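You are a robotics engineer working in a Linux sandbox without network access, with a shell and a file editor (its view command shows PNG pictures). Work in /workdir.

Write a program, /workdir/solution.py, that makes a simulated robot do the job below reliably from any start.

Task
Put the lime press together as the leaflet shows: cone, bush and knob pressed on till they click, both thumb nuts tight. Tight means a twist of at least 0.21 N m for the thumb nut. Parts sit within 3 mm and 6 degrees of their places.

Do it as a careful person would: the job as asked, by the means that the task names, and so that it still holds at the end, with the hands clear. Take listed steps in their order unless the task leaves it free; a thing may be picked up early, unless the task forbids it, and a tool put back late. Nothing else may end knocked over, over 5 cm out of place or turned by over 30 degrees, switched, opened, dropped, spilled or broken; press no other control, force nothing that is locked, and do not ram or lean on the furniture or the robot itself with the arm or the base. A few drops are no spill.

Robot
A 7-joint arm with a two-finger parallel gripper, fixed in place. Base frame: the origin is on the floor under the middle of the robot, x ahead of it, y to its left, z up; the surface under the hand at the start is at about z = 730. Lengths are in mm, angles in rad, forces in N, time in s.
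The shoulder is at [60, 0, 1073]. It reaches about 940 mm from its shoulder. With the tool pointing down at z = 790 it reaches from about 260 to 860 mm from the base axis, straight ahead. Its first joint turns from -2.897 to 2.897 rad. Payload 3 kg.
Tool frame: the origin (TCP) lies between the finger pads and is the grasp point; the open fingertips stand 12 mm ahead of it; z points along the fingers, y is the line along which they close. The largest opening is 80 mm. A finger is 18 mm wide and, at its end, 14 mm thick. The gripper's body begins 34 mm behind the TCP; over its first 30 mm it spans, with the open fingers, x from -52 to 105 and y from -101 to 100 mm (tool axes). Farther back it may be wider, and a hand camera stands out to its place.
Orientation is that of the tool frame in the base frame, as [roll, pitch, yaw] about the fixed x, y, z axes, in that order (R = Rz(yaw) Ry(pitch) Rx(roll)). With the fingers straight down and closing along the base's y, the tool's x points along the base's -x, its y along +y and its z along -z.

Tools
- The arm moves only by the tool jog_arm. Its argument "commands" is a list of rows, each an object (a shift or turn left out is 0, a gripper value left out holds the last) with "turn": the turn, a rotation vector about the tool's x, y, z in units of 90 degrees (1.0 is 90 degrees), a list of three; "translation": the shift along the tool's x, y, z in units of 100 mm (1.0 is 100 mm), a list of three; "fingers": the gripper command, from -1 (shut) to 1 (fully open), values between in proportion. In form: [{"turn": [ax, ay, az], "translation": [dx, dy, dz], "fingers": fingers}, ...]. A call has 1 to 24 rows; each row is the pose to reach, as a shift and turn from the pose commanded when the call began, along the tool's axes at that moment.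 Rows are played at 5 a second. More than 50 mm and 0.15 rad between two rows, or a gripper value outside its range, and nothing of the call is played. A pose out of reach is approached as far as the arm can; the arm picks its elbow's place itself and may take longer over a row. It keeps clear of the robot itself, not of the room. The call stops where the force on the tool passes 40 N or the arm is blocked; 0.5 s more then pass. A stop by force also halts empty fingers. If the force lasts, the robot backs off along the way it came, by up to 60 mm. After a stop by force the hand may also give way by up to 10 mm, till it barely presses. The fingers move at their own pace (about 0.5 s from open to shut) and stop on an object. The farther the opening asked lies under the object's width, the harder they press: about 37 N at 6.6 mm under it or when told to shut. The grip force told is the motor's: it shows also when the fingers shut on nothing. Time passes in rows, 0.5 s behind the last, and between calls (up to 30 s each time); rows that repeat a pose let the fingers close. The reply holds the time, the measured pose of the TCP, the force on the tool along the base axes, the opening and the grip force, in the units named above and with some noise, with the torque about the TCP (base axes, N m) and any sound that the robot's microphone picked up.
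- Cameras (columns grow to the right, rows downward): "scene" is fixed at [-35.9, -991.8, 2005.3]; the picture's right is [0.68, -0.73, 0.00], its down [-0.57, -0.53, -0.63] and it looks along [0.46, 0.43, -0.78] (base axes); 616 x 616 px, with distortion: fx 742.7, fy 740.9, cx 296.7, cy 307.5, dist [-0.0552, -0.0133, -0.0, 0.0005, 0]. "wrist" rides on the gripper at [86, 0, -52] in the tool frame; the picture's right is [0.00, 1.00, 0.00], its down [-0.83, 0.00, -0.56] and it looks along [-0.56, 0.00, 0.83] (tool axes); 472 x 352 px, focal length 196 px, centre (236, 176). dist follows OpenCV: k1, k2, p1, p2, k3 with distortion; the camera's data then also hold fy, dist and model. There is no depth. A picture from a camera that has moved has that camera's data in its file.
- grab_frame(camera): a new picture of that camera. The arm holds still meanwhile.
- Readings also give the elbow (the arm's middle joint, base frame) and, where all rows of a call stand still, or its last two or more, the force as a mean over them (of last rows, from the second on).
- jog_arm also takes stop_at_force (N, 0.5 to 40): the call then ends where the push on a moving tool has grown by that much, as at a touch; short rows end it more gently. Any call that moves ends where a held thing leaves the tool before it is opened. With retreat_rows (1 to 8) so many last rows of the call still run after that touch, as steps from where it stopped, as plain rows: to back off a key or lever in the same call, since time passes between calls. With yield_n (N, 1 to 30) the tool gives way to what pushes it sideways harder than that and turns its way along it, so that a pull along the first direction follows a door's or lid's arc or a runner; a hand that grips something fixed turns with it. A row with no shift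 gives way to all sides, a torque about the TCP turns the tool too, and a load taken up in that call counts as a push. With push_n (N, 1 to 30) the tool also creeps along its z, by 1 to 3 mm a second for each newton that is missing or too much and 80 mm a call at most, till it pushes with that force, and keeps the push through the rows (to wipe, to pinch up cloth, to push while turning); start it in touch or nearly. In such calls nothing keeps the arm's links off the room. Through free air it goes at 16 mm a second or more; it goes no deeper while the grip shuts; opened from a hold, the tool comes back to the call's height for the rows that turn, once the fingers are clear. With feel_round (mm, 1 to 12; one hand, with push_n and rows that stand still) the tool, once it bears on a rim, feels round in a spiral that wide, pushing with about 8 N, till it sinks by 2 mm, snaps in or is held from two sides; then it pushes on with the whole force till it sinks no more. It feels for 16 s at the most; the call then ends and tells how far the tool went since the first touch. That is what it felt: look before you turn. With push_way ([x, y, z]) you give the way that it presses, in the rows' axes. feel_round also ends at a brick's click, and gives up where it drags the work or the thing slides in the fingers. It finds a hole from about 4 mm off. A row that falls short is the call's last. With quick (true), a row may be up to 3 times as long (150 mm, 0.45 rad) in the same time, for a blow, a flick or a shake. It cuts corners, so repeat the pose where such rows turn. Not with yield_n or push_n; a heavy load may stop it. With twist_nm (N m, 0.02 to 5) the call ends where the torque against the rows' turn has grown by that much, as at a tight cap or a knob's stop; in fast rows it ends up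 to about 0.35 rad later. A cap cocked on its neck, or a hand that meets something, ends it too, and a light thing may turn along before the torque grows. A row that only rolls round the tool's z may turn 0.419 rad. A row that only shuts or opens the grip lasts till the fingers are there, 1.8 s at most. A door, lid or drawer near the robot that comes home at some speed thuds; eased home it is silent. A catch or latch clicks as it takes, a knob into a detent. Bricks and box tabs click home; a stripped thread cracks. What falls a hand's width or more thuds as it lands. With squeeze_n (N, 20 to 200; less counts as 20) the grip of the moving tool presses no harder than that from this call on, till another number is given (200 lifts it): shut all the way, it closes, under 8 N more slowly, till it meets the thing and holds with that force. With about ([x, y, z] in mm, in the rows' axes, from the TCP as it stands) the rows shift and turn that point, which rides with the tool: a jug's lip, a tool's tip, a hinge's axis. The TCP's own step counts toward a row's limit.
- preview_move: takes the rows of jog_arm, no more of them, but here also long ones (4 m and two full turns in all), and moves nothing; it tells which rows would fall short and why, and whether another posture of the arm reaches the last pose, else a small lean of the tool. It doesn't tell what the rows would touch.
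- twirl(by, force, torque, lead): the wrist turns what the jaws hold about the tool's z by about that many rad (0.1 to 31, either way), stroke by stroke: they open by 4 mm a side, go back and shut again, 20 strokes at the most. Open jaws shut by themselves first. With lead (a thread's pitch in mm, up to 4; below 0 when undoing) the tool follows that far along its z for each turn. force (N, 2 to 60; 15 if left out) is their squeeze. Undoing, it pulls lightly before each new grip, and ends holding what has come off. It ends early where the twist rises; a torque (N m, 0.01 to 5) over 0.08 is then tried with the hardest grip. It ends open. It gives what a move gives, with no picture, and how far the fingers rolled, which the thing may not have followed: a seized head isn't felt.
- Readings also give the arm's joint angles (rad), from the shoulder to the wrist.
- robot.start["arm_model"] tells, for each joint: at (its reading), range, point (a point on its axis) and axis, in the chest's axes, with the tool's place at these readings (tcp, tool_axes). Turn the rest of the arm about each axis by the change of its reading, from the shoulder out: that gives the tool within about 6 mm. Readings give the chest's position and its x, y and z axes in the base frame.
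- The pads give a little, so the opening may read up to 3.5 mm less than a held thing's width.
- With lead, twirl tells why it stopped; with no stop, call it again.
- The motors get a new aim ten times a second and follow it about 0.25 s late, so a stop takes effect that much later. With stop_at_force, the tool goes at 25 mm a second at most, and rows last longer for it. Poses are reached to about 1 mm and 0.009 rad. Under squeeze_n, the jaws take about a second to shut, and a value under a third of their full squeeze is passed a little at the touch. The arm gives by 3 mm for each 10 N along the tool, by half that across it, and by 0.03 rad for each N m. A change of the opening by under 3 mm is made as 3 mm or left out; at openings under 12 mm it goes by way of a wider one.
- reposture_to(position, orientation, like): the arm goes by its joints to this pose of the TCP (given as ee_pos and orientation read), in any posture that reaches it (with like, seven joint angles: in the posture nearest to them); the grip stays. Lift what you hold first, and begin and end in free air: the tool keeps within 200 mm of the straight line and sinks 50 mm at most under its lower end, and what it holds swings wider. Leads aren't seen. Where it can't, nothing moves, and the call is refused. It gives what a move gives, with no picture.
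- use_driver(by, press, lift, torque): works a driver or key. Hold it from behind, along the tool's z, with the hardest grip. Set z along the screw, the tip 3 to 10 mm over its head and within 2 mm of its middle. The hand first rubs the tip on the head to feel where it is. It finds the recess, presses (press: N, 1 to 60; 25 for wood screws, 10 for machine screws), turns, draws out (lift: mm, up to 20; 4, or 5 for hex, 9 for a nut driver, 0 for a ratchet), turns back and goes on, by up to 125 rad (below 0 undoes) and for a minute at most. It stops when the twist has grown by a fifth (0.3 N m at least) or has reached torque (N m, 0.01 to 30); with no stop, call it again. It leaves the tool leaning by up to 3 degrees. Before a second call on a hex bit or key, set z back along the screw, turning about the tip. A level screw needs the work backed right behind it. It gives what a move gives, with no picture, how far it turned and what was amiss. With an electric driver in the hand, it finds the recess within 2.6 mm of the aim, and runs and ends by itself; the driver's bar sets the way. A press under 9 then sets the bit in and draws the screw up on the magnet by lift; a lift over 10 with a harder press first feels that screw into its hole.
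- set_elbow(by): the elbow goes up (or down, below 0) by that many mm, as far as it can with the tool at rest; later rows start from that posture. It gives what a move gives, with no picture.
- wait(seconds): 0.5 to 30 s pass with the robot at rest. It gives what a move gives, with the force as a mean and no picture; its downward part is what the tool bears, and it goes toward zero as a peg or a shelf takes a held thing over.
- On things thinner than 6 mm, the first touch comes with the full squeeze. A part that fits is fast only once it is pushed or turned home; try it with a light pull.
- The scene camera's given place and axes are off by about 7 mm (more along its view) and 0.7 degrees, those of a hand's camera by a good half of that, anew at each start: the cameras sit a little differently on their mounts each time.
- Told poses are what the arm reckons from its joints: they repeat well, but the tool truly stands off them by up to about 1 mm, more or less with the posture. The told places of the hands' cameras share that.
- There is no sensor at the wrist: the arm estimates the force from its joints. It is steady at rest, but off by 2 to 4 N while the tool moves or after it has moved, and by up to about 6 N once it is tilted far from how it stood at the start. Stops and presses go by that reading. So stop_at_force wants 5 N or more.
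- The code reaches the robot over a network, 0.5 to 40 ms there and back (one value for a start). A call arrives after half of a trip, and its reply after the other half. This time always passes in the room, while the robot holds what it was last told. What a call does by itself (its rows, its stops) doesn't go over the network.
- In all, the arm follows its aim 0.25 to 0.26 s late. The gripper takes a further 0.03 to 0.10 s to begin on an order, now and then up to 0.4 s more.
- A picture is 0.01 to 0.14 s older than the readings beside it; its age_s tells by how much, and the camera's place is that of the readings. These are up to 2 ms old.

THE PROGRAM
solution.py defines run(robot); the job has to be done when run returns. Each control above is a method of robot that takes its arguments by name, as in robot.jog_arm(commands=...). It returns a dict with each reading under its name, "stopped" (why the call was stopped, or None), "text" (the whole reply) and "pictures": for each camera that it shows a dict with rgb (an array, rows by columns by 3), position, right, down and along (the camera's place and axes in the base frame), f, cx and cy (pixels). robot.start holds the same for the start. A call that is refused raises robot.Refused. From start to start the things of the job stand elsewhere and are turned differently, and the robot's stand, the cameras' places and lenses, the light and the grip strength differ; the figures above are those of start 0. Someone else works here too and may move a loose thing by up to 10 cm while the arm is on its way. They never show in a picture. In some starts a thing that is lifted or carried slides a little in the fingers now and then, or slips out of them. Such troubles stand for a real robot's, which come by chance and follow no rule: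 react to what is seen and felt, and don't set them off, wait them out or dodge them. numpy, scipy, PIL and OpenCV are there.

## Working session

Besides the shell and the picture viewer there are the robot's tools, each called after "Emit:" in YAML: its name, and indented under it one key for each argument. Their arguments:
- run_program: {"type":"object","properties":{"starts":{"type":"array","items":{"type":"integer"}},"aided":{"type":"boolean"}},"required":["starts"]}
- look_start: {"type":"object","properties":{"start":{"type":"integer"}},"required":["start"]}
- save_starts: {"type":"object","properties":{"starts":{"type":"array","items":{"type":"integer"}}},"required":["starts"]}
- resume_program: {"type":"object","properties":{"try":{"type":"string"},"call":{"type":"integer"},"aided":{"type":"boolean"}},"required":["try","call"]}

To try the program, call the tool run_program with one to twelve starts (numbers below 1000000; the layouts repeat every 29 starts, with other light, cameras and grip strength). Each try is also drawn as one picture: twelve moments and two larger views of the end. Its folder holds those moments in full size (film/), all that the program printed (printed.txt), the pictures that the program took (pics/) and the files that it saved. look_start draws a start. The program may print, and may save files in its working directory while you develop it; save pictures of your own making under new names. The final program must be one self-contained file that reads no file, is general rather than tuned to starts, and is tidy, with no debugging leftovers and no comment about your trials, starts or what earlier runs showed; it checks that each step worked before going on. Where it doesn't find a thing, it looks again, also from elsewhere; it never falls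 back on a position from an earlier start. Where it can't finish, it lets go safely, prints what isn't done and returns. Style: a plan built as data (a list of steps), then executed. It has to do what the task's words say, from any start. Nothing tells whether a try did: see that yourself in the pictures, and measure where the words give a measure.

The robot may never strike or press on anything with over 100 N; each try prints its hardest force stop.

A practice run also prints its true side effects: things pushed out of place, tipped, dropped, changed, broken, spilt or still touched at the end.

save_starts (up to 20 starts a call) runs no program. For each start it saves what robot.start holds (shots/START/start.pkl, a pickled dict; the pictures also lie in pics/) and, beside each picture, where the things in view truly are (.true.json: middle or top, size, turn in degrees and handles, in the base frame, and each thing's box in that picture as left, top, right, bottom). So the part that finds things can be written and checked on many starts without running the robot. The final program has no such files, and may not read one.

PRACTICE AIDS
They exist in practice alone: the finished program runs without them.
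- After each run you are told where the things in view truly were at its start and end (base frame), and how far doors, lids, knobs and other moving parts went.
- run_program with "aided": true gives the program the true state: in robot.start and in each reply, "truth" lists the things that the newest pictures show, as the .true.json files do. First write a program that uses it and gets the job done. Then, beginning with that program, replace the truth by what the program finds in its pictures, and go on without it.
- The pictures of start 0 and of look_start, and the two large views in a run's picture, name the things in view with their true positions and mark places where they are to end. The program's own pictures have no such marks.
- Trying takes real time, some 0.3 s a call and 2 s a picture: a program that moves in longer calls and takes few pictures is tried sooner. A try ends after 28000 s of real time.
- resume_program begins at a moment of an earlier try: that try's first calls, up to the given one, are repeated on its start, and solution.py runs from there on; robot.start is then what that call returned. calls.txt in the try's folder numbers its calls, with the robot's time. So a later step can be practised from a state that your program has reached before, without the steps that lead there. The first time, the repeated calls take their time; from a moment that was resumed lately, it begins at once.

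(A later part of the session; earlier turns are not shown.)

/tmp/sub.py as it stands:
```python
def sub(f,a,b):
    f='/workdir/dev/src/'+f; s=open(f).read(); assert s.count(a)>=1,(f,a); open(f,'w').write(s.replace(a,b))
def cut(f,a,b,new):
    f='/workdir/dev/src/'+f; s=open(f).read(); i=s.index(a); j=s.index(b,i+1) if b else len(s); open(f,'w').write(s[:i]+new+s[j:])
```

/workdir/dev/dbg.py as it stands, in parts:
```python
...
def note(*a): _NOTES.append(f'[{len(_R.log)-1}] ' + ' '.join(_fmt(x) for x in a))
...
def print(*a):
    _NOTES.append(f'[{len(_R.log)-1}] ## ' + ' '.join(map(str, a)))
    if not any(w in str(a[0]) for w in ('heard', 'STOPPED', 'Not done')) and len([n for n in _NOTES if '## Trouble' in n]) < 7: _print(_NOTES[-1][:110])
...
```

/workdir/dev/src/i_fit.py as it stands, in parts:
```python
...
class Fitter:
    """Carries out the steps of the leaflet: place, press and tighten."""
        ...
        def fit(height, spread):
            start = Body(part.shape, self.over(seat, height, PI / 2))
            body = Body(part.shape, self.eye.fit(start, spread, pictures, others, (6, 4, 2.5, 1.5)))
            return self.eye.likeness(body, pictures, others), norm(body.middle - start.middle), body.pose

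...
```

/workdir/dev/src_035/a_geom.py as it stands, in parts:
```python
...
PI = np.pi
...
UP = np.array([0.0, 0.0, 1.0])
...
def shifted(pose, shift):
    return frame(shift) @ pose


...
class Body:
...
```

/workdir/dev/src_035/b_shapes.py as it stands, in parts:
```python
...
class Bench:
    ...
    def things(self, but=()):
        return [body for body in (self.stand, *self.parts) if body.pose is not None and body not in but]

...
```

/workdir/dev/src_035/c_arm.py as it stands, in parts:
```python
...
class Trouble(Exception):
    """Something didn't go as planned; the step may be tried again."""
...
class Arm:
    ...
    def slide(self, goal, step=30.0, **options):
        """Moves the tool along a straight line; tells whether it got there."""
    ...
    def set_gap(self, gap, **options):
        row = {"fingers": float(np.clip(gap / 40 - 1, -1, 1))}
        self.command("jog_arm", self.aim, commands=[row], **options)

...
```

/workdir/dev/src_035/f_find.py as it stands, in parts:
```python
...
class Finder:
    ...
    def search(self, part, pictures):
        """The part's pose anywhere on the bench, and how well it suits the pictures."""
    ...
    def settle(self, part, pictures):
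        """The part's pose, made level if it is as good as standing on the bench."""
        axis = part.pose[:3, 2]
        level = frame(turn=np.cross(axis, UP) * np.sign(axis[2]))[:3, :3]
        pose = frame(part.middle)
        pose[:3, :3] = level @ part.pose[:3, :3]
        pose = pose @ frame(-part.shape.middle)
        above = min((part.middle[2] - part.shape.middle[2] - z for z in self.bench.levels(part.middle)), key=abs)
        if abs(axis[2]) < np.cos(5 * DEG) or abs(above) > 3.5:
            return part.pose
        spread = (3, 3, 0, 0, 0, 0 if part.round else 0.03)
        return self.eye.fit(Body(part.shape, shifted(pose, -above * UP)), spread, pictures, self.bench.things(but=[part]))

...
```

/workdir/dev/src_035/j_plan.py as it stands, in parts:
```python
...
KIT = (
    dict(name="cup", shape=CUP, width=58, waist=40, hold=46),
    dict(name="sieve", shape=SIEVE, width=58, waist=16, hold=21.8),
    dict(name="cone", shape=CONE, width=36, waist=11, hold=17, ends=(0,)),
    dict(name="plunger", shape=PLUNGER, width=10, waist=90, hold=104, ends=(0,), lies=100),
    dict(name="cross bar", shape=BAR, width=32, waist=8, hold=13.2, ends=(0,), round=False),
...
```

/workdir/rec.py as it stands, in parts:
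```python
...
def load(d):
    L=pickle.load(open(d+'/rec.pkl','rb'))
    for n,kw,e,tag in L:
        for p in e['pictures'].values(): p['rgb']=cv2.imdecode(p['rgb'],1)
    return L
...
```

```bash
cd /workdir; sed -n 1016p solution.py; cat dev/lib.py | tail -40; cat /tmp/t13.py; grep -n -B3 -A25 "slipped" runs/032_start28/notes.txt | cut -c1-200 | head -60
```

```text
        return self.eye.fit(Body(part.shape, shifted(pose, -above * UP)), spread, pictures, self.bench.things(but=[part]))
    for f in glob.glob(f'/workdir/shots/{s}/pics/*.true.json'):
        d=json.load(open(f))
        for t in (d if isinstance(d,list) else d.get('things') or list(d.values())[0]): T[(t['name'],tuple(t['centre']))]=t
    return start,list(T.values())
STANDS.update({4:(588.4,446.9,45),6:(682,-50,0)})
def world(s):
    st,T=layout(s); x=[t for t in T if t['name']=='press stand']
    if x: x,y,a=*x[0]['centre'][:2],x[0]['yaw']+90
    elif s in STANDS: x,y,a=STANDS[s]
    else: return None
    bench=Bench([Part(pose=None,**e) for e in KIT]); bench.set_site(frame((x,y,742),a*DEG*UP)); mover=Mover(Arm(FakeRobot(st)),bench)
    for t in T:
        if t['name'] in SH:
            p=next(p for p in bench.parts if p.shape is SH[t['name']] and p.pose is None)
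            p.pose=frame(t['centre'],t['yaw']*DEG*UP)@frame(turn=(t['tilt']*DEG,0,0))@frame(-p.shape.middle)
    return Fitter(Hands(Scout(mover)))
STANDS.update({8:(588.4,446.9,45)})
def quick(d):
    """session with cached calibration"""
    L=load(d); arm=Arm(FakeRobot(L[0][2])); eye=Eye(arm); gaps={}; gap=80
    for i,(n,kw,e,tag) in enumerate(L): gap=e.get('finger_gap',gap); gaps[i]=gap
    def pic(i):
        p=Picture(L[i][2]['pictures']['wrist'],eye,gaps[i]); p.truth=L[i][2].get('truth'); p.i=i; p.gap=gaps[i]; return p
    eye.mount,eye.bleed,site=pickle.load(open('/tmp/cal.pkl','rb'))[d]
    return L,eye,pic,site,[i for i,l in enumerate(L) if l[0]=='grab_frame']
import re
def picks(name,runs=None,limit=14):
    """(eye, inspect pictures, hover picture, held picture, body) of straight picks of a part"""
    out=[]; shape=next(e['shape'] for e in KIT if e['name']==name)
    for d in runs or pickle.load(open('/tmp/cal.pkl','rb')):
        N=open(d+'/notes.txt').read().split('\n'); Q=None
        for k,l in enumerate(N):
            m=re.match(r'\[(\d+)\] inspect '+name+r' \S+ \[(.*?)\] t0 ',l)
            if not m or k+2>=len(N) or not re.match(r'\[\d+\] hover .* lean 0',N[k+1]) or '] gap' not in N[k+2]: continue
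            Q=Q or quick(d); L,eye,pic,site,idx=Q; j=idx.index(int(m[1])); c=np.array(m[2].split(),float)
            if abs(c[2]-742-shape.middle[2])>3: continue
            P=[pic(i) for i in idx[j-1:j+3]]; yaw=heading(P[2].hand[:3,0])
            out.append((eye,P[:2],P[2],P[3],Body(shape,frame((*c[:2],742),yaw*UP))))
            if len(out)>=limit: return out
    return out
exec(open('/workdir/dev/lib.py').read())
class Stop(Exception): pass
for s in map(int,sys.argv[1:]) if sys.argv[1:] else range(29):
    f=world(s)
    if f is None: continue
    f.mover.perch=f.mover.choose([frame(f.mover.linkage.shoulder,heading(f.bench.site[:3,0])*UP)@hand_frame((380,0,100),0)],0,80); out=f"{s}:"; t0=time.time(); site=f.bench.site
    for act,seat in PLAN:
        if act!='place': continue
        loose=[p for p in f.bench.parts if p.name==seat.part and not p.seat and p.pose is not None]
        if not loose: continue
        p=min(loose,key=lambda p:norm(p.middle-f.over(seat,0)[:3,3]))
        for k in range(4):
            a=f.hands.grasp(p)
            if a is None or a.cost>0.8 or k: out+=f'  {p.name} {apply(inv(site),p.middle).round()[:2]} t{tilt_of(p.pose)/DEG:.0f} '+('NONE' if a is None else f'c{a.cost:.1f} l{(PI-tilt_of(a.goal))/DEG:.0f}')
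            if a: break
            ch=f.mover.choose; got=[]
            def spy(*a,**k):
                r=ch(*a,**k)
                if r and 'onward' in k: got.append((r,k['onward'])); raise Stop
                return r
            f.mover.choose=spy
            try: f.hands.draw_out(p,f.hands.pulls(p)[0])
            except Stop: out+=f' DRAW c{got[0][0].cost:.1f} ->'; p.pose=shifted(p.pose,got[0][1])
            except Trouble: out+=' NODRAW'; break
            finally: f.mover.choose=ch
        p.seat=seat; p.pose=f.over(seat,seat.height,PI/2)
    print(out,f'[{time.time()-t0:.0f}s]',flush=True)
14-[44] grip [0.52 0.5  0.57 0.56 0.03 0.03] [ 0.1   0.   46.7   0.29] [ 0.27  0.02 47.24  0.73]
15-[46] line up -60 drop 0 cost 0.05
16-[48] ##   [48] STOPPED jog_arm: stopped in row 3: the held thing left the tool; the commanded pose is now the measured one F=[1.1, -0.3, 1.5] p=[731.7, 50.3, 833.4]
17:[48] ## Trouble: the cup slipped out of the fingers
18-[59] stock 0.54 0.56 [-0.62  0.42]
19-[59] find cup 0.56 [731.5  50.6 785. ] t0 (true [732.0, 50.0, 786.0] t0)
20-[64] sits cup [0.64 0.66] 0.4 [730.5  50.2 786.1] t1 (true [732.0, 50.0, 786.0] t0)
21-[70] inspect sieve 0.78 [560.7 -18.3 753.6] t0 (true [561.0, -19.0, 754.0] t0)
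22-[73] hover 0.78 [0.31 0.11 0.  ] cost 0.08 lean 0
23-[76] gap 57.0
24-[78] grip [0.57 0.5  0.57 0.57] [ 0.24  0.   21.9  -0.11] [ 0.57  0.09 21.43 -0.7 ]
25-[81] line up 45 drop 0 cost 0.2
26-[82] mate 0.63 [-0.74 -0.69]
27-[83] ##   [83] STOPPED jog_arm: stopped in row 2: the held thing left the tool; the commanded pose is now the measured one F=[1.3, 0.8, 0.7] p=[732.4, 49.9, 859.5]
28:[83] ## Trouble: the sieve slipped out of the fingers
29-[92] stock 0.57 0.65 [-1.76  0.72]
30-[92] find sieve 0.58 [729.1  51.  816.3] t14 (true [732.0, 50.0, 820.0] t0)
31-[97] sits sieve [0.86 0.88] 0.4 [731.1  50.4 819.4] t1 (true [732.0, 50.0, 820.0] t0)
32-[102] inspect cone 0.81 [538.2 217.5 760.5] t0 (true [539.0, 217.0, 760.0] t0)
33-[105] hover 0.83 [0.26 0.31 0.  ] cost 0.08 lean 0
34-[108] gap 34.2
35-[113] line up 105 drop 5 cost 2.33
36-[114] mate 0.72 [-0.34  0.6 ]
37-[116] mate 0.84 [-0.08  0.34]
38-[118] insert [-0.28  0.02] short by -0.3 [2.1, 0.0, 0.8]
39-[124] sits cone [0.62 0.68] 0.5 [730.7  51.  842.9] t5 (true [731.0, 50.0, 841.0] t0)
40-[126] hover 0.54 [ 0.41 -0.59  0.  ] cost 0.36 lean 0
41-[132] ##   [132] heard snap in jog_arm
42-[132] pressed 870.2 [-2.9, -0.7, 19.5] True
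43-[138] inspect plunger 0.55 [853.8 384.  804.3] t0 (true [854.0, 384.0, 804.0] t0)
44-[142] hover 0.5 [-1.05  0.4   0.  ] cost 2.29 lean 28
45-[145] gap 9.5
46-[148] stage [580.79 349.34 846.3 ] cost 1.13 tilt 0
47-[158] inspect plunger 0.64 [578.9 347.1 804.1] t0 (true [580.0, 347.0, 804.0] t0)
48-[162] inspect plunger 0.62 [578.8 347.3 804.6] t0 (true [580.0, 347.0, 804.0] t0)
49-[165] hover 0.65 [ 0.31 -0.84  0.  ] cost 0.02 lean 0
50-[168] gap 9.5
51-[173] line up 60 drop 0 cost 0.02
52-[174] mate 0.92 [-0.5   0.18]
53-[177] insert [-0.53 -0.18] short by 0.3 [0.4, -0.5, 0.8]
--
63-[223] gap 26.6
64-[226] ##   [226] STOPPED reposture_to: the held thing left the tool; the commanded pose is now the measured one F=[0.6, 4.3, 5.4] p=[700.1, 10.5, 997.2]
65-[226] ##   [226] heard thud in reposture_to
66:[226] ## Trouble: the bush slipped out of the fingers
67-[235] stock 0.62 0.61 [ 0.1  -0.17]
68-[235] find bush 0.05 [869.5 539.1 740.4] t0 (true [697.0, 24.0, 769.0] t66)
69-[239] sits bush [0. 0.] 2.3 [730.4  48.6 900.7] t1 (true [697.0, 24.0, 769.0] t66)
70-[243] sits cross bar [0.64 0.65] 0.6 [731.1  50.8 897.6] t0 (true [732.0, 50.0, 898.0] t0)
71-[251] find bush 0.05 [ 360.6 -285.6  854.1] t54 (true [697.0, 24.0, 769.0] t66)
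72-[259] find bush 0.03 [350.9 168.8 943. ] t146 (true [697.0, 24.0, 769.0] t66)
73-[267] find bush 0.04 [882.  540.6 740.7] t0 (true [697.0, 24.0, 769.0] t66)
74-[275] find bush 0.06 [ 368.3 -278.4  867.9] t58 (true [697.0, 24.0, 769.0] t66)
75-[283] find bush 0.04 [351.8 160.5 930.3] t128 (true [697.0, 24.0, 769.0] t66)
76-[283] ## Trouble: the bush can't be found
77-[292] stock 0.61 0.6 [-0.22  0.14]
78-[292] find bush 0.05 [881.5 540.  740.5] t0 (true [697.0, 24.0, 769.0] t66)
79-[296] sits bush [0. 0.] 2.4 [730.9  48.5 900.5] t1 (true [697.0, 24.0, 769.0] t66)
80-[300] sits cross bar [0.64 0.64] 0.6 [731.   50.9 898.1] t1 (true [732.0, 50.0, 898.0] t0)
81-[308] find bush 0.06 [ 356.5 -286.4  849.1] t54 (true [697.0, 24.0, 769.0] t66)
```

```bash
cd /workdir; cat > /tmp/t54.py <<'EOF'
import glob,re,pickle,numpy as np
n=0
for d in sorted(glob.glob('runs/03[0125]_*')):
    N=open(d+'/notes.txt').read().split('\n'); n+=1
    L=pickle.load(open(d+'/rec.pkl','rb'))
    st=[t for l in L for t in (l[2].get('truth') or []) if t['name']=='press stand'][0]
    for k,l in enumerate(N):
        m=re.match(r'\[(\d+)\] ## Trouble: the (.*) slipped',l)
        if m:
            i=int(m[1]); p=np.array(L[i][2]['ee_pos'])
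            j=max(j for j in range(i) if L[j][0]=='jog_arm' and L[j][1]['commands'][0].get('fingers')==-1)
            path=sum(np.linalg.norm(np.subtract(a,b)) for a,b in zip(*(lambda P:(P,P[1:]))([L[q][2]['ee_pos'] for q in range(j,i+1) if L[q][2].get('ee_pos')])))
            nxt=next((x for x in N[k:] if re.search('(find|sits) '+m[2],x)),'')
            print(d[5:],m[2],L[i][0],'off',np.linalg.norm(p[:2]-st['centre'][:2]).round(),'z',round(p[2]-742),'t',round(L[i][2]['clock']-L[j][2]['clock'],1),'path',round(path),nxt[nxt.find('(true'):])
print(n)
EOF
python3 /tmp/t54.py
```

```text
030_start1 bush reposture_to off 269.0 z 91 t 4.4 path 76 (true [671.0, 182.0, 752.0] t0)
030_start1 thumb nut reposture_to off 157.0 z 104 t 4.0 path 90 (true [574.0, 292.0, 750.0] t0)
030_start19 bush jog_arm off 151.0 z 53 t 1.3 path 30 (true [543.0, 8.0, 752.0] t0)
031_start4 sieve jog_arm off 2.0 z 118 t 7.9 path 615 (true [588.0, 448.0, 820.0] t0)
031_start4 bush reposture_to off 269.0 z 104 t 3.9 path 127 (true [715.0, 162.0, 756.0] t90)
032_start2 cross bar jog_arm off 309.0 z 43 t 2.0 path 29 (true [583.0, 321.0, 748.0] t0)
032_start28 cup jog_arm off 0.0 z 91 t 8.4 path 476 (true [732.0, 50.0, 786.0] t0)
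032_start28 sieve jog_arm off 0.0 z 118 t 8.8 path 454 (true [732.0, 50.0, 820.0] t0)
032_start28 bush reposture_to off 51.0 z 255 t 4.2 path 309 (true [697.0, 24.0, 769.0] t66)
035_start2 cup jog_arm off 3.0 z 90 t 8.2 path 653 (true [732.0, 49.0, 786.0] t0)
035_start2 cross bar jog_arm off 309.0 z 128 t 4.9 path 135 (true [765.0, -265.0, 748.0] t0)
035_start2 knob reposture_to off 143.0 z 209 t 5.8 path 389 (true [729.0, -141.0, 757.0] t0)
035_start28 knob reposture_to off 228.0 z 212 t 6.8 path 332 (true [715.0, -221.0, 757.0] t0)
035_start5 thumb nut jog_arm off 182.0 z 115 t 4.8 path 101 (true [654.0, 399.0, 750.0] t0)
30
```

```bash
cd /workdir; python3 - <<'EOF'
exec(open('/workdir/dev/sub.py').read())
sub('f_find.py','''        spread = (3, 3, 0, 0, 0, 0 if part.round else 0.03)
        return self.eye.fit(Body(part.shape, shifted(pose, -above * UP)), spread, pictures, self.bench.things(but=[part]))''','''        start, spread = Body(part.shape, shifted(pose, -above * UP)), (3, 3, 0, 0, 0, 0 if part.round else 0.03)
        return self.eye.fit(start, spread, pictures, self.bench.things(but=[part]))''')
EOF
cat > dev/x6.py <<'EOF'
_line_up = Fitter.line_up; _dropped = set(); _rng = []
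def _drop_line_up(self, seat):
    r = _line_up(self, seat)
    if not _rng: _rng.append(np.random.default_rng(int(abs(self.arm.robot.start['pictures']['scene']['position'][0]) * 100)))
    rng = _rng[0]
    if seat not in _dropped and seat.part in PARTS:
        _dropped.add(seat); part = self.mover.load
        off = rng.choice([0, rng.uniform(3, 15), rng.uniform(15, 60), rng.uniform(15, 60)]); a = rng.uniform(0, 2 * PI)
        up = 0 if off == 0 else rng.uniform(10, 40)
        self.mover.slide(shifted(self.arm.aim, up * UP))
        self.mover.slide(shifted(self.arm.aim, (off * np.cos(a), off * np.sin(a), 0)))
        self.arm.set_gap(min(80, part.width + 20)); self.mover.load = None; part.pose = None
        self.arm.robot.grab_frame(camera='wrist')
        note('===== DROP', part.name, round(off), round(up))
        raise Trouble(f"the {part.name} was let fall")
    return r
Fitter.line_up = _drop_line_up
PARTS = [e['name'] for e in KIT]
_print0 = _print
def _print(*a):
    if 'let fall' not in str(a[0]): _print0(*a)
EOF
./build.sh dev/x6.py
```

```text
1817 solution.py
```

Emit:
run_program:
  starts: [10,12,4,6]
  aided: true

```text
start 10: the program ran to its end; ended at 1211 s after 580 calls; force stops 0; side effects: none; picture: runs/043_start10/film.png
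truly, at the start (base frame, mm): steel juice cup middle [754.0, 109.0, 772.0], turned -54.0 degrees; pip sieve middle [486.0, 139.0, 754.0], turned 25.0 degrees; plunger middle [667.0, 307.0, 804.0], turned -50.0 degrees; cross bar middle [675.0, -365.0, 748.0], turned -176.0 degrees; ribbed cone middle [552.0, 0.0, 760.0], turned -58.0 degrees; guide bush middle [617.0, -459.0, 752.0], turned -153.0 degrees; thumb nut middle [545.0, -112.0, 750.0], turned -63.0 degrees; thumb nut middle [646.0, -304.0, 750.0], turned 134.0 degrees; push knob middle [581.0, -218.0, 757.0], turned -27.0 degrees; press stand middle [682.0, -50.0, 829.0], turned -90.0 degrees; white board middle [662.0, -50.0, 742.0], turned -90.0 degrees
truly, at the end (base frame, mm): steel juice cup middle [682.0, -50.0, 786.0], turned -99.0 degrees; pip sieve middle [683.0, -50.0, 820.0], turned -10.0 degrees; plunger middle [797.0, -104.0, 773.0], turned -91.0 degrees; cross bar middle [675.0, -365.0, 748.0], turned -176.0 degrees; ribbed cone middle [683.0, -50.0, 840.0], turned -31.0 degrees; guide bush middle [617.0, -459.0, 752.0], turned -153.0 degrees; thumb nut middle [545.0, -112.0, 750.0], turned -63.0 degrees; thumb nut middle [646.0, -304.0, 750.0], turned 134.0 degrees; push knob middle [581.0, -218.0, 757.0], turned -28.0 degrees
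[93] ## Trouble: the cup can't be found
[150] ## Trouble: the cup can't be found

start 12: the program ran to its end; ended at 1606 s after 614 calls; force stops 0; side effects: press plunger on the floor; picture: runs/043_start12/film.png
truly, at the start (base frame, mm): steel juice cup middle [683.0, 98.0, 772.0], turned 93.0 degrees; pip sieve middle [504.0, 101.0, 754.0], turned 97.0 degrees; plunger middle [714.0, 285.0, 804.0], turned -2.0 degrees; cross bar middle [685.0, -446.0, 748.0], turned 154.0 degrees; ribbed cone middle [576.0, 227.0, 760.0], turned -54.0 degrees; guide bush middle [531.0, -171.0, 752.0], turned -171.0 degrees; thumb nut middle [538.0, -234.0, 750.0], turned 6.0 degrees; thumb nut middle [803.0, -233.0, 750.0], turned 179.0 degrees; push knob middle [504.0, -408.0, 757.0], turned -104.0 degrees; press stand middle [682.0, -100.0, 829.0], turned -90.0 degrees; white board middle [662.0, -100.0, 742.0], turned -90.0 degrees
truly, at the end (base frame, mm): steel juice cup middle [683.0, -101.0, 786.0], turned 110.0 degrees; pip sieve middle [683.0, -100.0, 820.0], turned 99.0 degrees; cross bar middle [685.0, -446.0, 748.0], turned 154.0 degrees; ribbed cone middle [683.0, -100.0, 840.0], turned 48.0 degrees; guide bush middle [531.0, -171.0, 752.0], turned -171.0 degrees; thumb nut middle [538.0, -234.0, 750.0], turned 6.0 degrees; thumb nut middle [803.0, -233.0, 750.0], turned 179.0 degrees; push knob middle [504.0, -408.0, 757.0], turned -104.0 degrees
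[302] ## Trouble: the plunger can't be found
[354] ## Trouble: the plunger can't be found

start 4: the program ran to its end; ended at 3187 s after 1413 calls; force stops 0; side effects: none; picture: runs/043_start4/film.png
truly, at the start (base frame, mm): steel juice cup middle [509.0, 570.0, 772.0], turned -79.0 degrees; plunger middle [388.0, 752.0, 804.0], turned 135.0 degrees; cross bar middle [755.0, 314.0, 748.0], turned 158.0 degrees; ribbed cone middle [411.0, 344.0, 760.0], turned -55.0 degrees; guide bush middle [713.0, 120.0, 752.0], turned 8.0 degrees; thumb nut middle [703.0, 239.0, 750.0], turned 45.0 degrees; thumb nut middle [847.0, 224.0, 750.0], turned 133.0 degrees; push knob middle [583.0, 213.0, 757.0], turned -99.0 degrees
truly, at the end (base frame, mm): steel juice cup middle [588.0, 447.0, 786.0], turned 114.0 degrees; pip sieve middle [588.0, 447.0, 820.0], turned -155.0 degrees; plunger middle [588.0, 447.0, 884.0], turned 120.0 degrees; cross bar middle [588.0, 450.0, 923.0], turned 136.0 degrees; guide bush middle [713.0, 120.0, 752.0], turned 8.0 degrees; thumb nut middle [706.0, 235.0, 750.0], turned 53.0 degrees; thumb nut middle [847.0, 224.0, 750.0], turned 133.0 degrees; push knob middle [583.0, 213.0, 757.0], turned -99.0 degrees
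[93] ## Trouble: the cup slipped out of the fingers
[147] ## Trouble: the cup can't be found
[201] ## Trouble: the cup can't be found
[255] ## Trouble: the cup can't be found

start 6: the program ran to its end; ended at 812 s after 498 calls; force stops 0; side effects: none; picture: runs/043_start6/film.png
truly, at the start (base frame, mm): steel juice cup middle [802.0, -98.0, 772.0], turned 66.0 degrees; pip sieve middle [523.0, 193.0, 754.0], turned 116.0 degrees; plunger middle [754.0, 177.0, 804.0], turned 135.0 degrees; cross bar middle [706.0, -379.0, 748.0], turned -93.0 degrees; ribbed cone middle [523.0, -38.0, 760.0], turned -112.0 degrees; guide bush middle [597.0, -239.0, 752.0], turned 98.0 degrees; thumb nut middle [527.0, -320.0, 750.0], turned 17.0 degrees; thumb nut middle [690.0, -257.0, 750.0], turned 147.0 degrees; push knob middle [502.0, -210.0, 757.0], turned -155.0 degrees
truly, at the end (base frame, mm): steel juice cup middle [682.0, -49.0, 786.0], turned 96.0 degrees; pip sieve middle [682.0, -49.0, 820.0], turned 11.0 degrees; plunger middle [800.0, -52.0, 768.0], turned 77.0 degrees; cross bar middle [706.0, -379.0, 748.0], turned -93.0 degrees; ribbed cone middle [682.0, -49.0, 840.0], turned -68.0 degrees; guide bush middle [597.0, -239.0, 752.0], turned 98.0 degrees; thumb nut middle [527.0, -320.0, 750.0], turned 17.0 degrees; thumb nut middle [690.0, -257.0, 750.0], turned 147.0 degrees; push knob middle [502.0, -210.0, 757.0], turned -155.0 degrees
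[390] ## Trouble: the plunger can't be reached
[408] ## Trouble: the plunger can't be reached
```

```bash
cd /workdir; for s in 10 6; do echo == $s; sed -n '/DROP/,$p' runs/043_start$s/notes.txt | grep -v -E "hover 0.[4-9]|gap |grip \[|mate|line up|stock|heard" | cut -c1-150 | head -75; done
```

```text
== 10
[50] ===== DROP cup 21 32
[50] ## Trouble: the cup was let fall
[60] find cup 0.35 [658.1 400.7 760.4] t88 (true [700.0, -59.0, 791.0] t0)
[65] inspect cup 0.09 [653.  405.5 753.4] t133 (true [700.0, -59.0, 791.0] t0)
[65] find cup 0.19 [726.1 112.8 780.5] t99 (true [700.0, -59.0, 791.0] t0)
[75] find cup 0.4 [701.7 -61.7 786.8] t0 (true [700.0, -59.0, 791.0] t0)
[80] inspect cup 0.29 [699.  -59.4 790.8] t0 (true [700.0, -59.0, 791.0] t0)
[80] find cup 0.16 [ 512.1 -507.5  770.4] t0 (true [700.0, -59.0, 791.0] t0)
[88] find cup 0.33 [700.  -61.2 785.7] t180 (true [700.0, -59.0, 791.0] t0)
[93] inspect cup 0.29 [698.8 -59.3 791.2] t0 (true [700.0, -59.0, 791.0] t0)
[93] find cup 0.16 [ 517.4 -506.2  772.2] t0 (true [700.0, -59.0, 791.0] t0)
[93] ## Trouble: the cup can't be found
[103] find cup 0.32 [699.6 -60.2 788.9] t0 (true [700.0, -59.0, 791.0] t0)
[109] sits cup [0.   0.13] 1.7 [684.6 -53.5 781.9] t16 (true [700.0, -59.0, 791.0] t0)
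[118] inspect cup 0.24 [699.2 -59.5 791.2] t0 (true [700.0, -59.0, 791.0] t0)
[118] find cup 0.18 [ 513.3 -507.1  771.1] t0 (true [700.0, -59.0, 791.0] t0)
[129] find cup 0.4 [702.5 -61.2 786.6] t0 (true [700.0, -59.0, 791.0] t0)
[136] inspect cup 0.29 [698.9 -59.7 791.2] t0 (true [700.0, -59.0, 791.0] t0)
[136] find cup 0.22 [683.7 186.7 773.9] t81 (true [700.0, -59.0, 791.0] t0)
[144] find cup 0.33 [701.4 -61.4 787.1] t0 (true [700.0, -59.0, 791.0] t0)
[150] inspect cup 0.24 [698.7 -60.1 791. ] t0 (true [700.0, -59.0, 791.0] t0)
[150] find cup 0.19 [724.4 256.8 773.3] t0 (true [700.0, -59.0, 791.0] t0)
[150] ## Trouble: the cup can't be found
[161] find cup 0.35 [762.7 400.2 761.5] t79 (true [700.0, -59.0, 791.0] t0)
[166] inspect cup 0.19 [776.8 392.4 773. ] t53 (true [700.0, -59.0, 791.0] t0)
[166] find cup 0.81 [619.7 320.7 771. ] t90 (true [700.0, -59.0, 791.0] t0)
[170] inspect cup 0.12 [636.4 336.8 786.9] t89 (true [700.0, -59.0, 791.0] t0)
[170] find cup 0.13 [723.8  96.5 777.9] t96 (true [700.0, -59.0, 791.0] t0)
[180] find cup 0.36 [701.6 -62.1 787.5] t0 (true [700.0, -59.0, 791.0] t0)
[187] inspect cup 0.33 [698.9 -59.4 790.8] t0 (true [700.0, -59.0, 791.0] t0)
[202] insert [0. 0.] short by 0.1 [1.9, -1.7, -0.7]
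[210] sits cup [0.66 0.67] 1.0 [680.  -49.8 786. ] t1 (true [681.0, -50.0, 786.0] t0)
[214] inspect sieve 0.85 [485.2 139.4 753.9] t0 (true [486.0, 139.0, 754.0] t0)
[229] ===== DROP sieve 27 33
[229] ## Trouble: the sieve was let fall
[239] find sieve 0.66 [596.1 -76.7 753.4] t180 (true [596.0, -76.0, 754.0] t180)
[245] sits cup [0.64 0.66] 1.0 [679.8 -49.9 786.3] t1 (true [681.0, -50.0, 786.0] t0)
[253] inspect sieve 0.64 [595.6 -76.  754.5] t180 (true [596.0, -76.0, 754.0] t180)
[262] stage [531.13 182.94 773.  ] cost 4.64 tilt 90
[278] inspect sieve 0.6 [531.3 190.6 770.1] t88 (true [532.0, 189.0, 770.0] t90)
[290] stage [528.84 191.83 760.52] cost 0.32 tilt 0
[306] inspect sieve 0.79 [528.6 188.1 753.8] t0 (true [529.0, 188.0, 754.0] t0)
[322] insert [-2.4  -0.81] short by 0.4 [0.6, 0.1, 0.5]
[330] sits sieve [0.82 0.85] 1.5 [679.9 -49.8 819.6] t1 (true [680.0, -50.0, 820.0] t0)
[335] inspect cone 0.82 [551.7   0.6 760.9] t0 (true [552.0, 0.0, 760.0] t0)
[348] ===== DROP cone 0 0
[348] ## Trouble: the cone was let fall
[359] find cone 0.07 [ 303.3 -385.2  849.2] t92 (true [682.0, -50.0, 841.0] t0)
[363] sits cone [0.57 0.67] 0.4 [680.9 -49.5 843. ] t5 (true [682.0, -50.0, 841.0] t0)
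[371] pressed 870.0 [-3.7, -0.7, 19.6] True
[377] inspect plunger 0.74 [666.7 307.  804.3] t0 (true [667.0, 307.0, 804.0] t0)
[392] ===== DROP plunger 30 19
[392] ## Trouble: the plunger was let fall
[403] find plunger 0.21 [831.3 -21.5 757.9] t98 (true [797.0, -104.0, 773.0] t84)
[407] sits plunger [0.   0.01] 2.6 [679.3 -49.9 885.7] t5 (true [797.0, -104.0, 773.0] t84)
[415] find plunger 0.25 [475.5 351.2 757.9] t106 (true [797.0, -104.0, 773.0] t84)
[423] find plunger 0.53 [ 797.3 -104.4  772.5] t84 (true [797.0, -104.0, 773.0] t84)
[428] inspect plunger 0.42 [ 797.4 -104.8  770.9] t86 (true [797.0, -104.0, 773.0] t84)
[428] ## Trouble: the plunger can't be reached
[445] inspect plunger 0.55 [ 797.1 -104.   773.4] t83 (true [797.0, -104.0, 773.0] t84)
[445] ## Trouble: the plunger can't be reached
[459] inspect plunger 0.11 [ 819.8 -106.   779. ] t46 (true [797.0, -104.0, 773.0] t84)
[459] find plunger 0.18 [835.7 330.2 803.9] t0 (true [797.0, -104.0, 773.0] t84)
[467] find plunger 0.26 [ 761.8 -103.3  802.9] t0 (true [797.0, -104.0, 773.0] t84)
[477] find plunger 0.17 [833.7 -22.5 756. ] t99 (true [797.0, -104.0, 773.0] t84)
[486] find plunger 0.23 [476.  352.5 756.5] t105 (true [797.0, -104.0, 773.0] t84)
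[494] find plunger 0.55 [ 797.2 -104.2  772.2] t84 (true [797.0, -104.0, 773.0] t84)
[494] ## Trouble: the plunger can't be found
[509] inspect plunger 0.49 [ 796.1 -104.7  771.6] t86 (true [797.0, -104.0, 773.0] t84)
[509] ## Trouble: the plunger can't be reached
[523] inspect plunger 0.16 [ 795.9 -109.2  757. ] t104 (true [797.0, -104.0, 773.0] t84)
[523] find plunger 0.25 [802.1 210.2 803.7] t0 (true [797.0, -104.0, 773.0] t84)
[532] find plunger 0.57 [ 797.  -104.2  772.6] t84 (true [797.0, -104.0, 773.0] t84)
[536] inspect plunger 0.55 [ 797.  -104.2  772.9] t84 (true [797.0, -104.0, 773.0] t84)
[536] ## Trouble: the plunger can't be reached
== 6
[71] ===== DROP cup 22 39
[71] ## Trouble: the cup was let fall
[81] find cup 0.4 [694.4 -31.  789.8] t0 (true [694.0, -32.0, 791.0] t0)
[86] sits cup [0. 0.] 1.2 [682.  -48.5 785.7] t7 (true [694.0, -32.0, 791.0] t0)
[90] inspect cup 0.35 [693.9 -31.1 790.2] t0 (true [694.0, -32.0, 791.0] t0)
[102] stage [652.51 280.71 788.57] cost 1.8 tilt 0
[113] inspect cup 0.84 [652.5 281.4 771.5] t0 (true [653.0, 281.0, 772.0] t0)
[129] insert [0. 0.] short by 0.2 [1.8, 0.5, -1.8]
[138] sits cup [0.65 0.69] 0.6 [682.4 -49.2 785.4] t1 (true [683.0, -50.0, 786.0] t0)
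[144] inspect sieve 0.77 [523.2 194.1 753.8] t0 (true [523.0, 193.0, 754.0] t0)
[159] ===== DROP sieve 54 36
[159] ## Trouble: the sieve was let fall
[171] find sieve 0.61 [558.8  -4.9 751.9] t180 (true [558.0, -6.0, 754.0] t180)
[177] sits cup [0.66 0.68] 0.6 [682.3 -49.1 785.7] t1 (true [683.0, -50.0, 786.0] t0)
[185] inspect sieve 0.65 [557.8  -5.7 753.9] t180 (true [558.0, -6.0, 754.0] t180)
[198] stage [536.17 156.91 775.64] cost 4.36 tilt 90
[211] inspect sieve 0.62 [526.6 167.3 770.6] t90 (true [526.0, 166.0, 771.0] t90)
[211] review cone 0.0
[211] find cone 0.03 [613.7 446.6 750.6] t0 (true [554.0, -113.0, 760.0] t0)
[223] stage [532.52 160.91 765.37] cost 0.15 tilt 0
[236] inspect sieve 0.84 [532.4 161.4 754. ] t0 (true [532.0, 161.0, 754.0] t0)
[236] find cone 0.91 [ 555.2 -114.3  759.7] t0 (true [554.0, -113.0, 760.0] t0)
[252] insert [-1.08  1.32] short by 0.4 [2.2, -1.5, 1.2]
[259] sits sieve [0.85 0.85] 0.3 [682.1 -49.  820. ] t0 (true [682.0, -50.0, 820.0] t0)
[265] inspect cone 0.85 [ 554.7 -112.6  760.4] t0 (true [554.0, -113.0, 760.0] t0)
[280] ===== DROP cone 13 24
[280] ## Trouble: the cone was let fall
[290] find cone 0.68 [672.2 -41.4 845.6] t33 (true [672.0, -42.0, 846.0] t28)
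[294] sits cone [0.34 0.78] 4.6 [672.9 -41.8 847.8] t17 (true [672.0, -42.0, 846.0] t28)
[300] sits sieve [0.78 0.79] 1.3 [682.5 -47.9 820. ] t1 (true [682.0, -49.0, 820.0] t0)
[304] inspect cone 0.75 [672.  -40.6 845.8] t32 (true [672.0, -42.0, 846.0] t28)
[314] stage [537.66 160.73 760.77] cost 0.49 tilt 0
[325] inspect cone 0.88 [533.2 161.5 760.4] t0 (true [533.0, 161.0, 760.0] t0)
[341] insert [0.75 1.31] short by 2.2 [1.5, 0.9, 0.3]
[348] sits cone [0.74 0.76] 1.3 [682.5 -48.1 842.1] t1 (true [682.0, -49.0, 841.0] t0)
[356] pressed 870.3 [-2.9, 0.3, 19.8] True
[363] inspect plunger 0.74 [754.  177.5 804.5] t0 (true [754.0, 177.0, 804.0] t0)
[377] ===== DROP plunger 53 21
[377] ## Trouble: the plunger was let fall
[386] find plunger 0.46 [801.5 -51.5 766.4] t102 (true [800.0, -52.0, 768.0] t101)
[390] inspect plunger 0.33 [802.9 -47.7 766.7] t101 (true [800.0, -52.0, 768.0] t101)
[390] ## Trouble: the plunger can't be reached
[408] inspect plunger 0.52 [800.8 -51.4 767.8] t101 (true [800.0, -52.0, 768.0] t101)
[408] ## Trouble: the plunger can't be reached
[424] inspect plunger 0.56 [800.9 -51.7 767.1] t101 (true [800.0, -52.0, 768.0] t101)
[424] ## Trouble: the plunger can't be reached
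[437] inspect plunger 0.53 [802.  -51.9 767.4] t100 (true [800.0, -52.0, 768.0] t101)
[437] ## Trouble: the plunger can't be reached
[456] inspect plunger 0.53 [800.7 -51.2 767.2] t102 (true [800.0, -52.0, 768.0] t101)
[456] ## Trouble: the plunger can't be reached
[471] inspect plunger 0.51 [800.7 -51.4 767.1] t102 (true [800.0, -52.0, 768.0] t101)
[471] ## Trouble: the plunger can't be reached
[484] inspect plunger 0.52 [801.1 -51.4 766.8] t102 (true [800.0, -52.0, 768.0] t101)
[484] ## Trouble: the plunger can't be reached
[498] ## Not done: place the plunger
[498] ## Not done: place the cross bar
[498] ## Not done: place the bush
[498] ## Not done: press the bush
[498] ## Not done: place the thumb nut
[498] ## Not done: tighten the thumb nut
[498] ## Not done: place the thumb nut
[498] ## Not done: tighten the thumb nut
[498] ## Not done: place the knob
[498] ## Not done: press the knob
cpu 196 pics 137 calls 499
```

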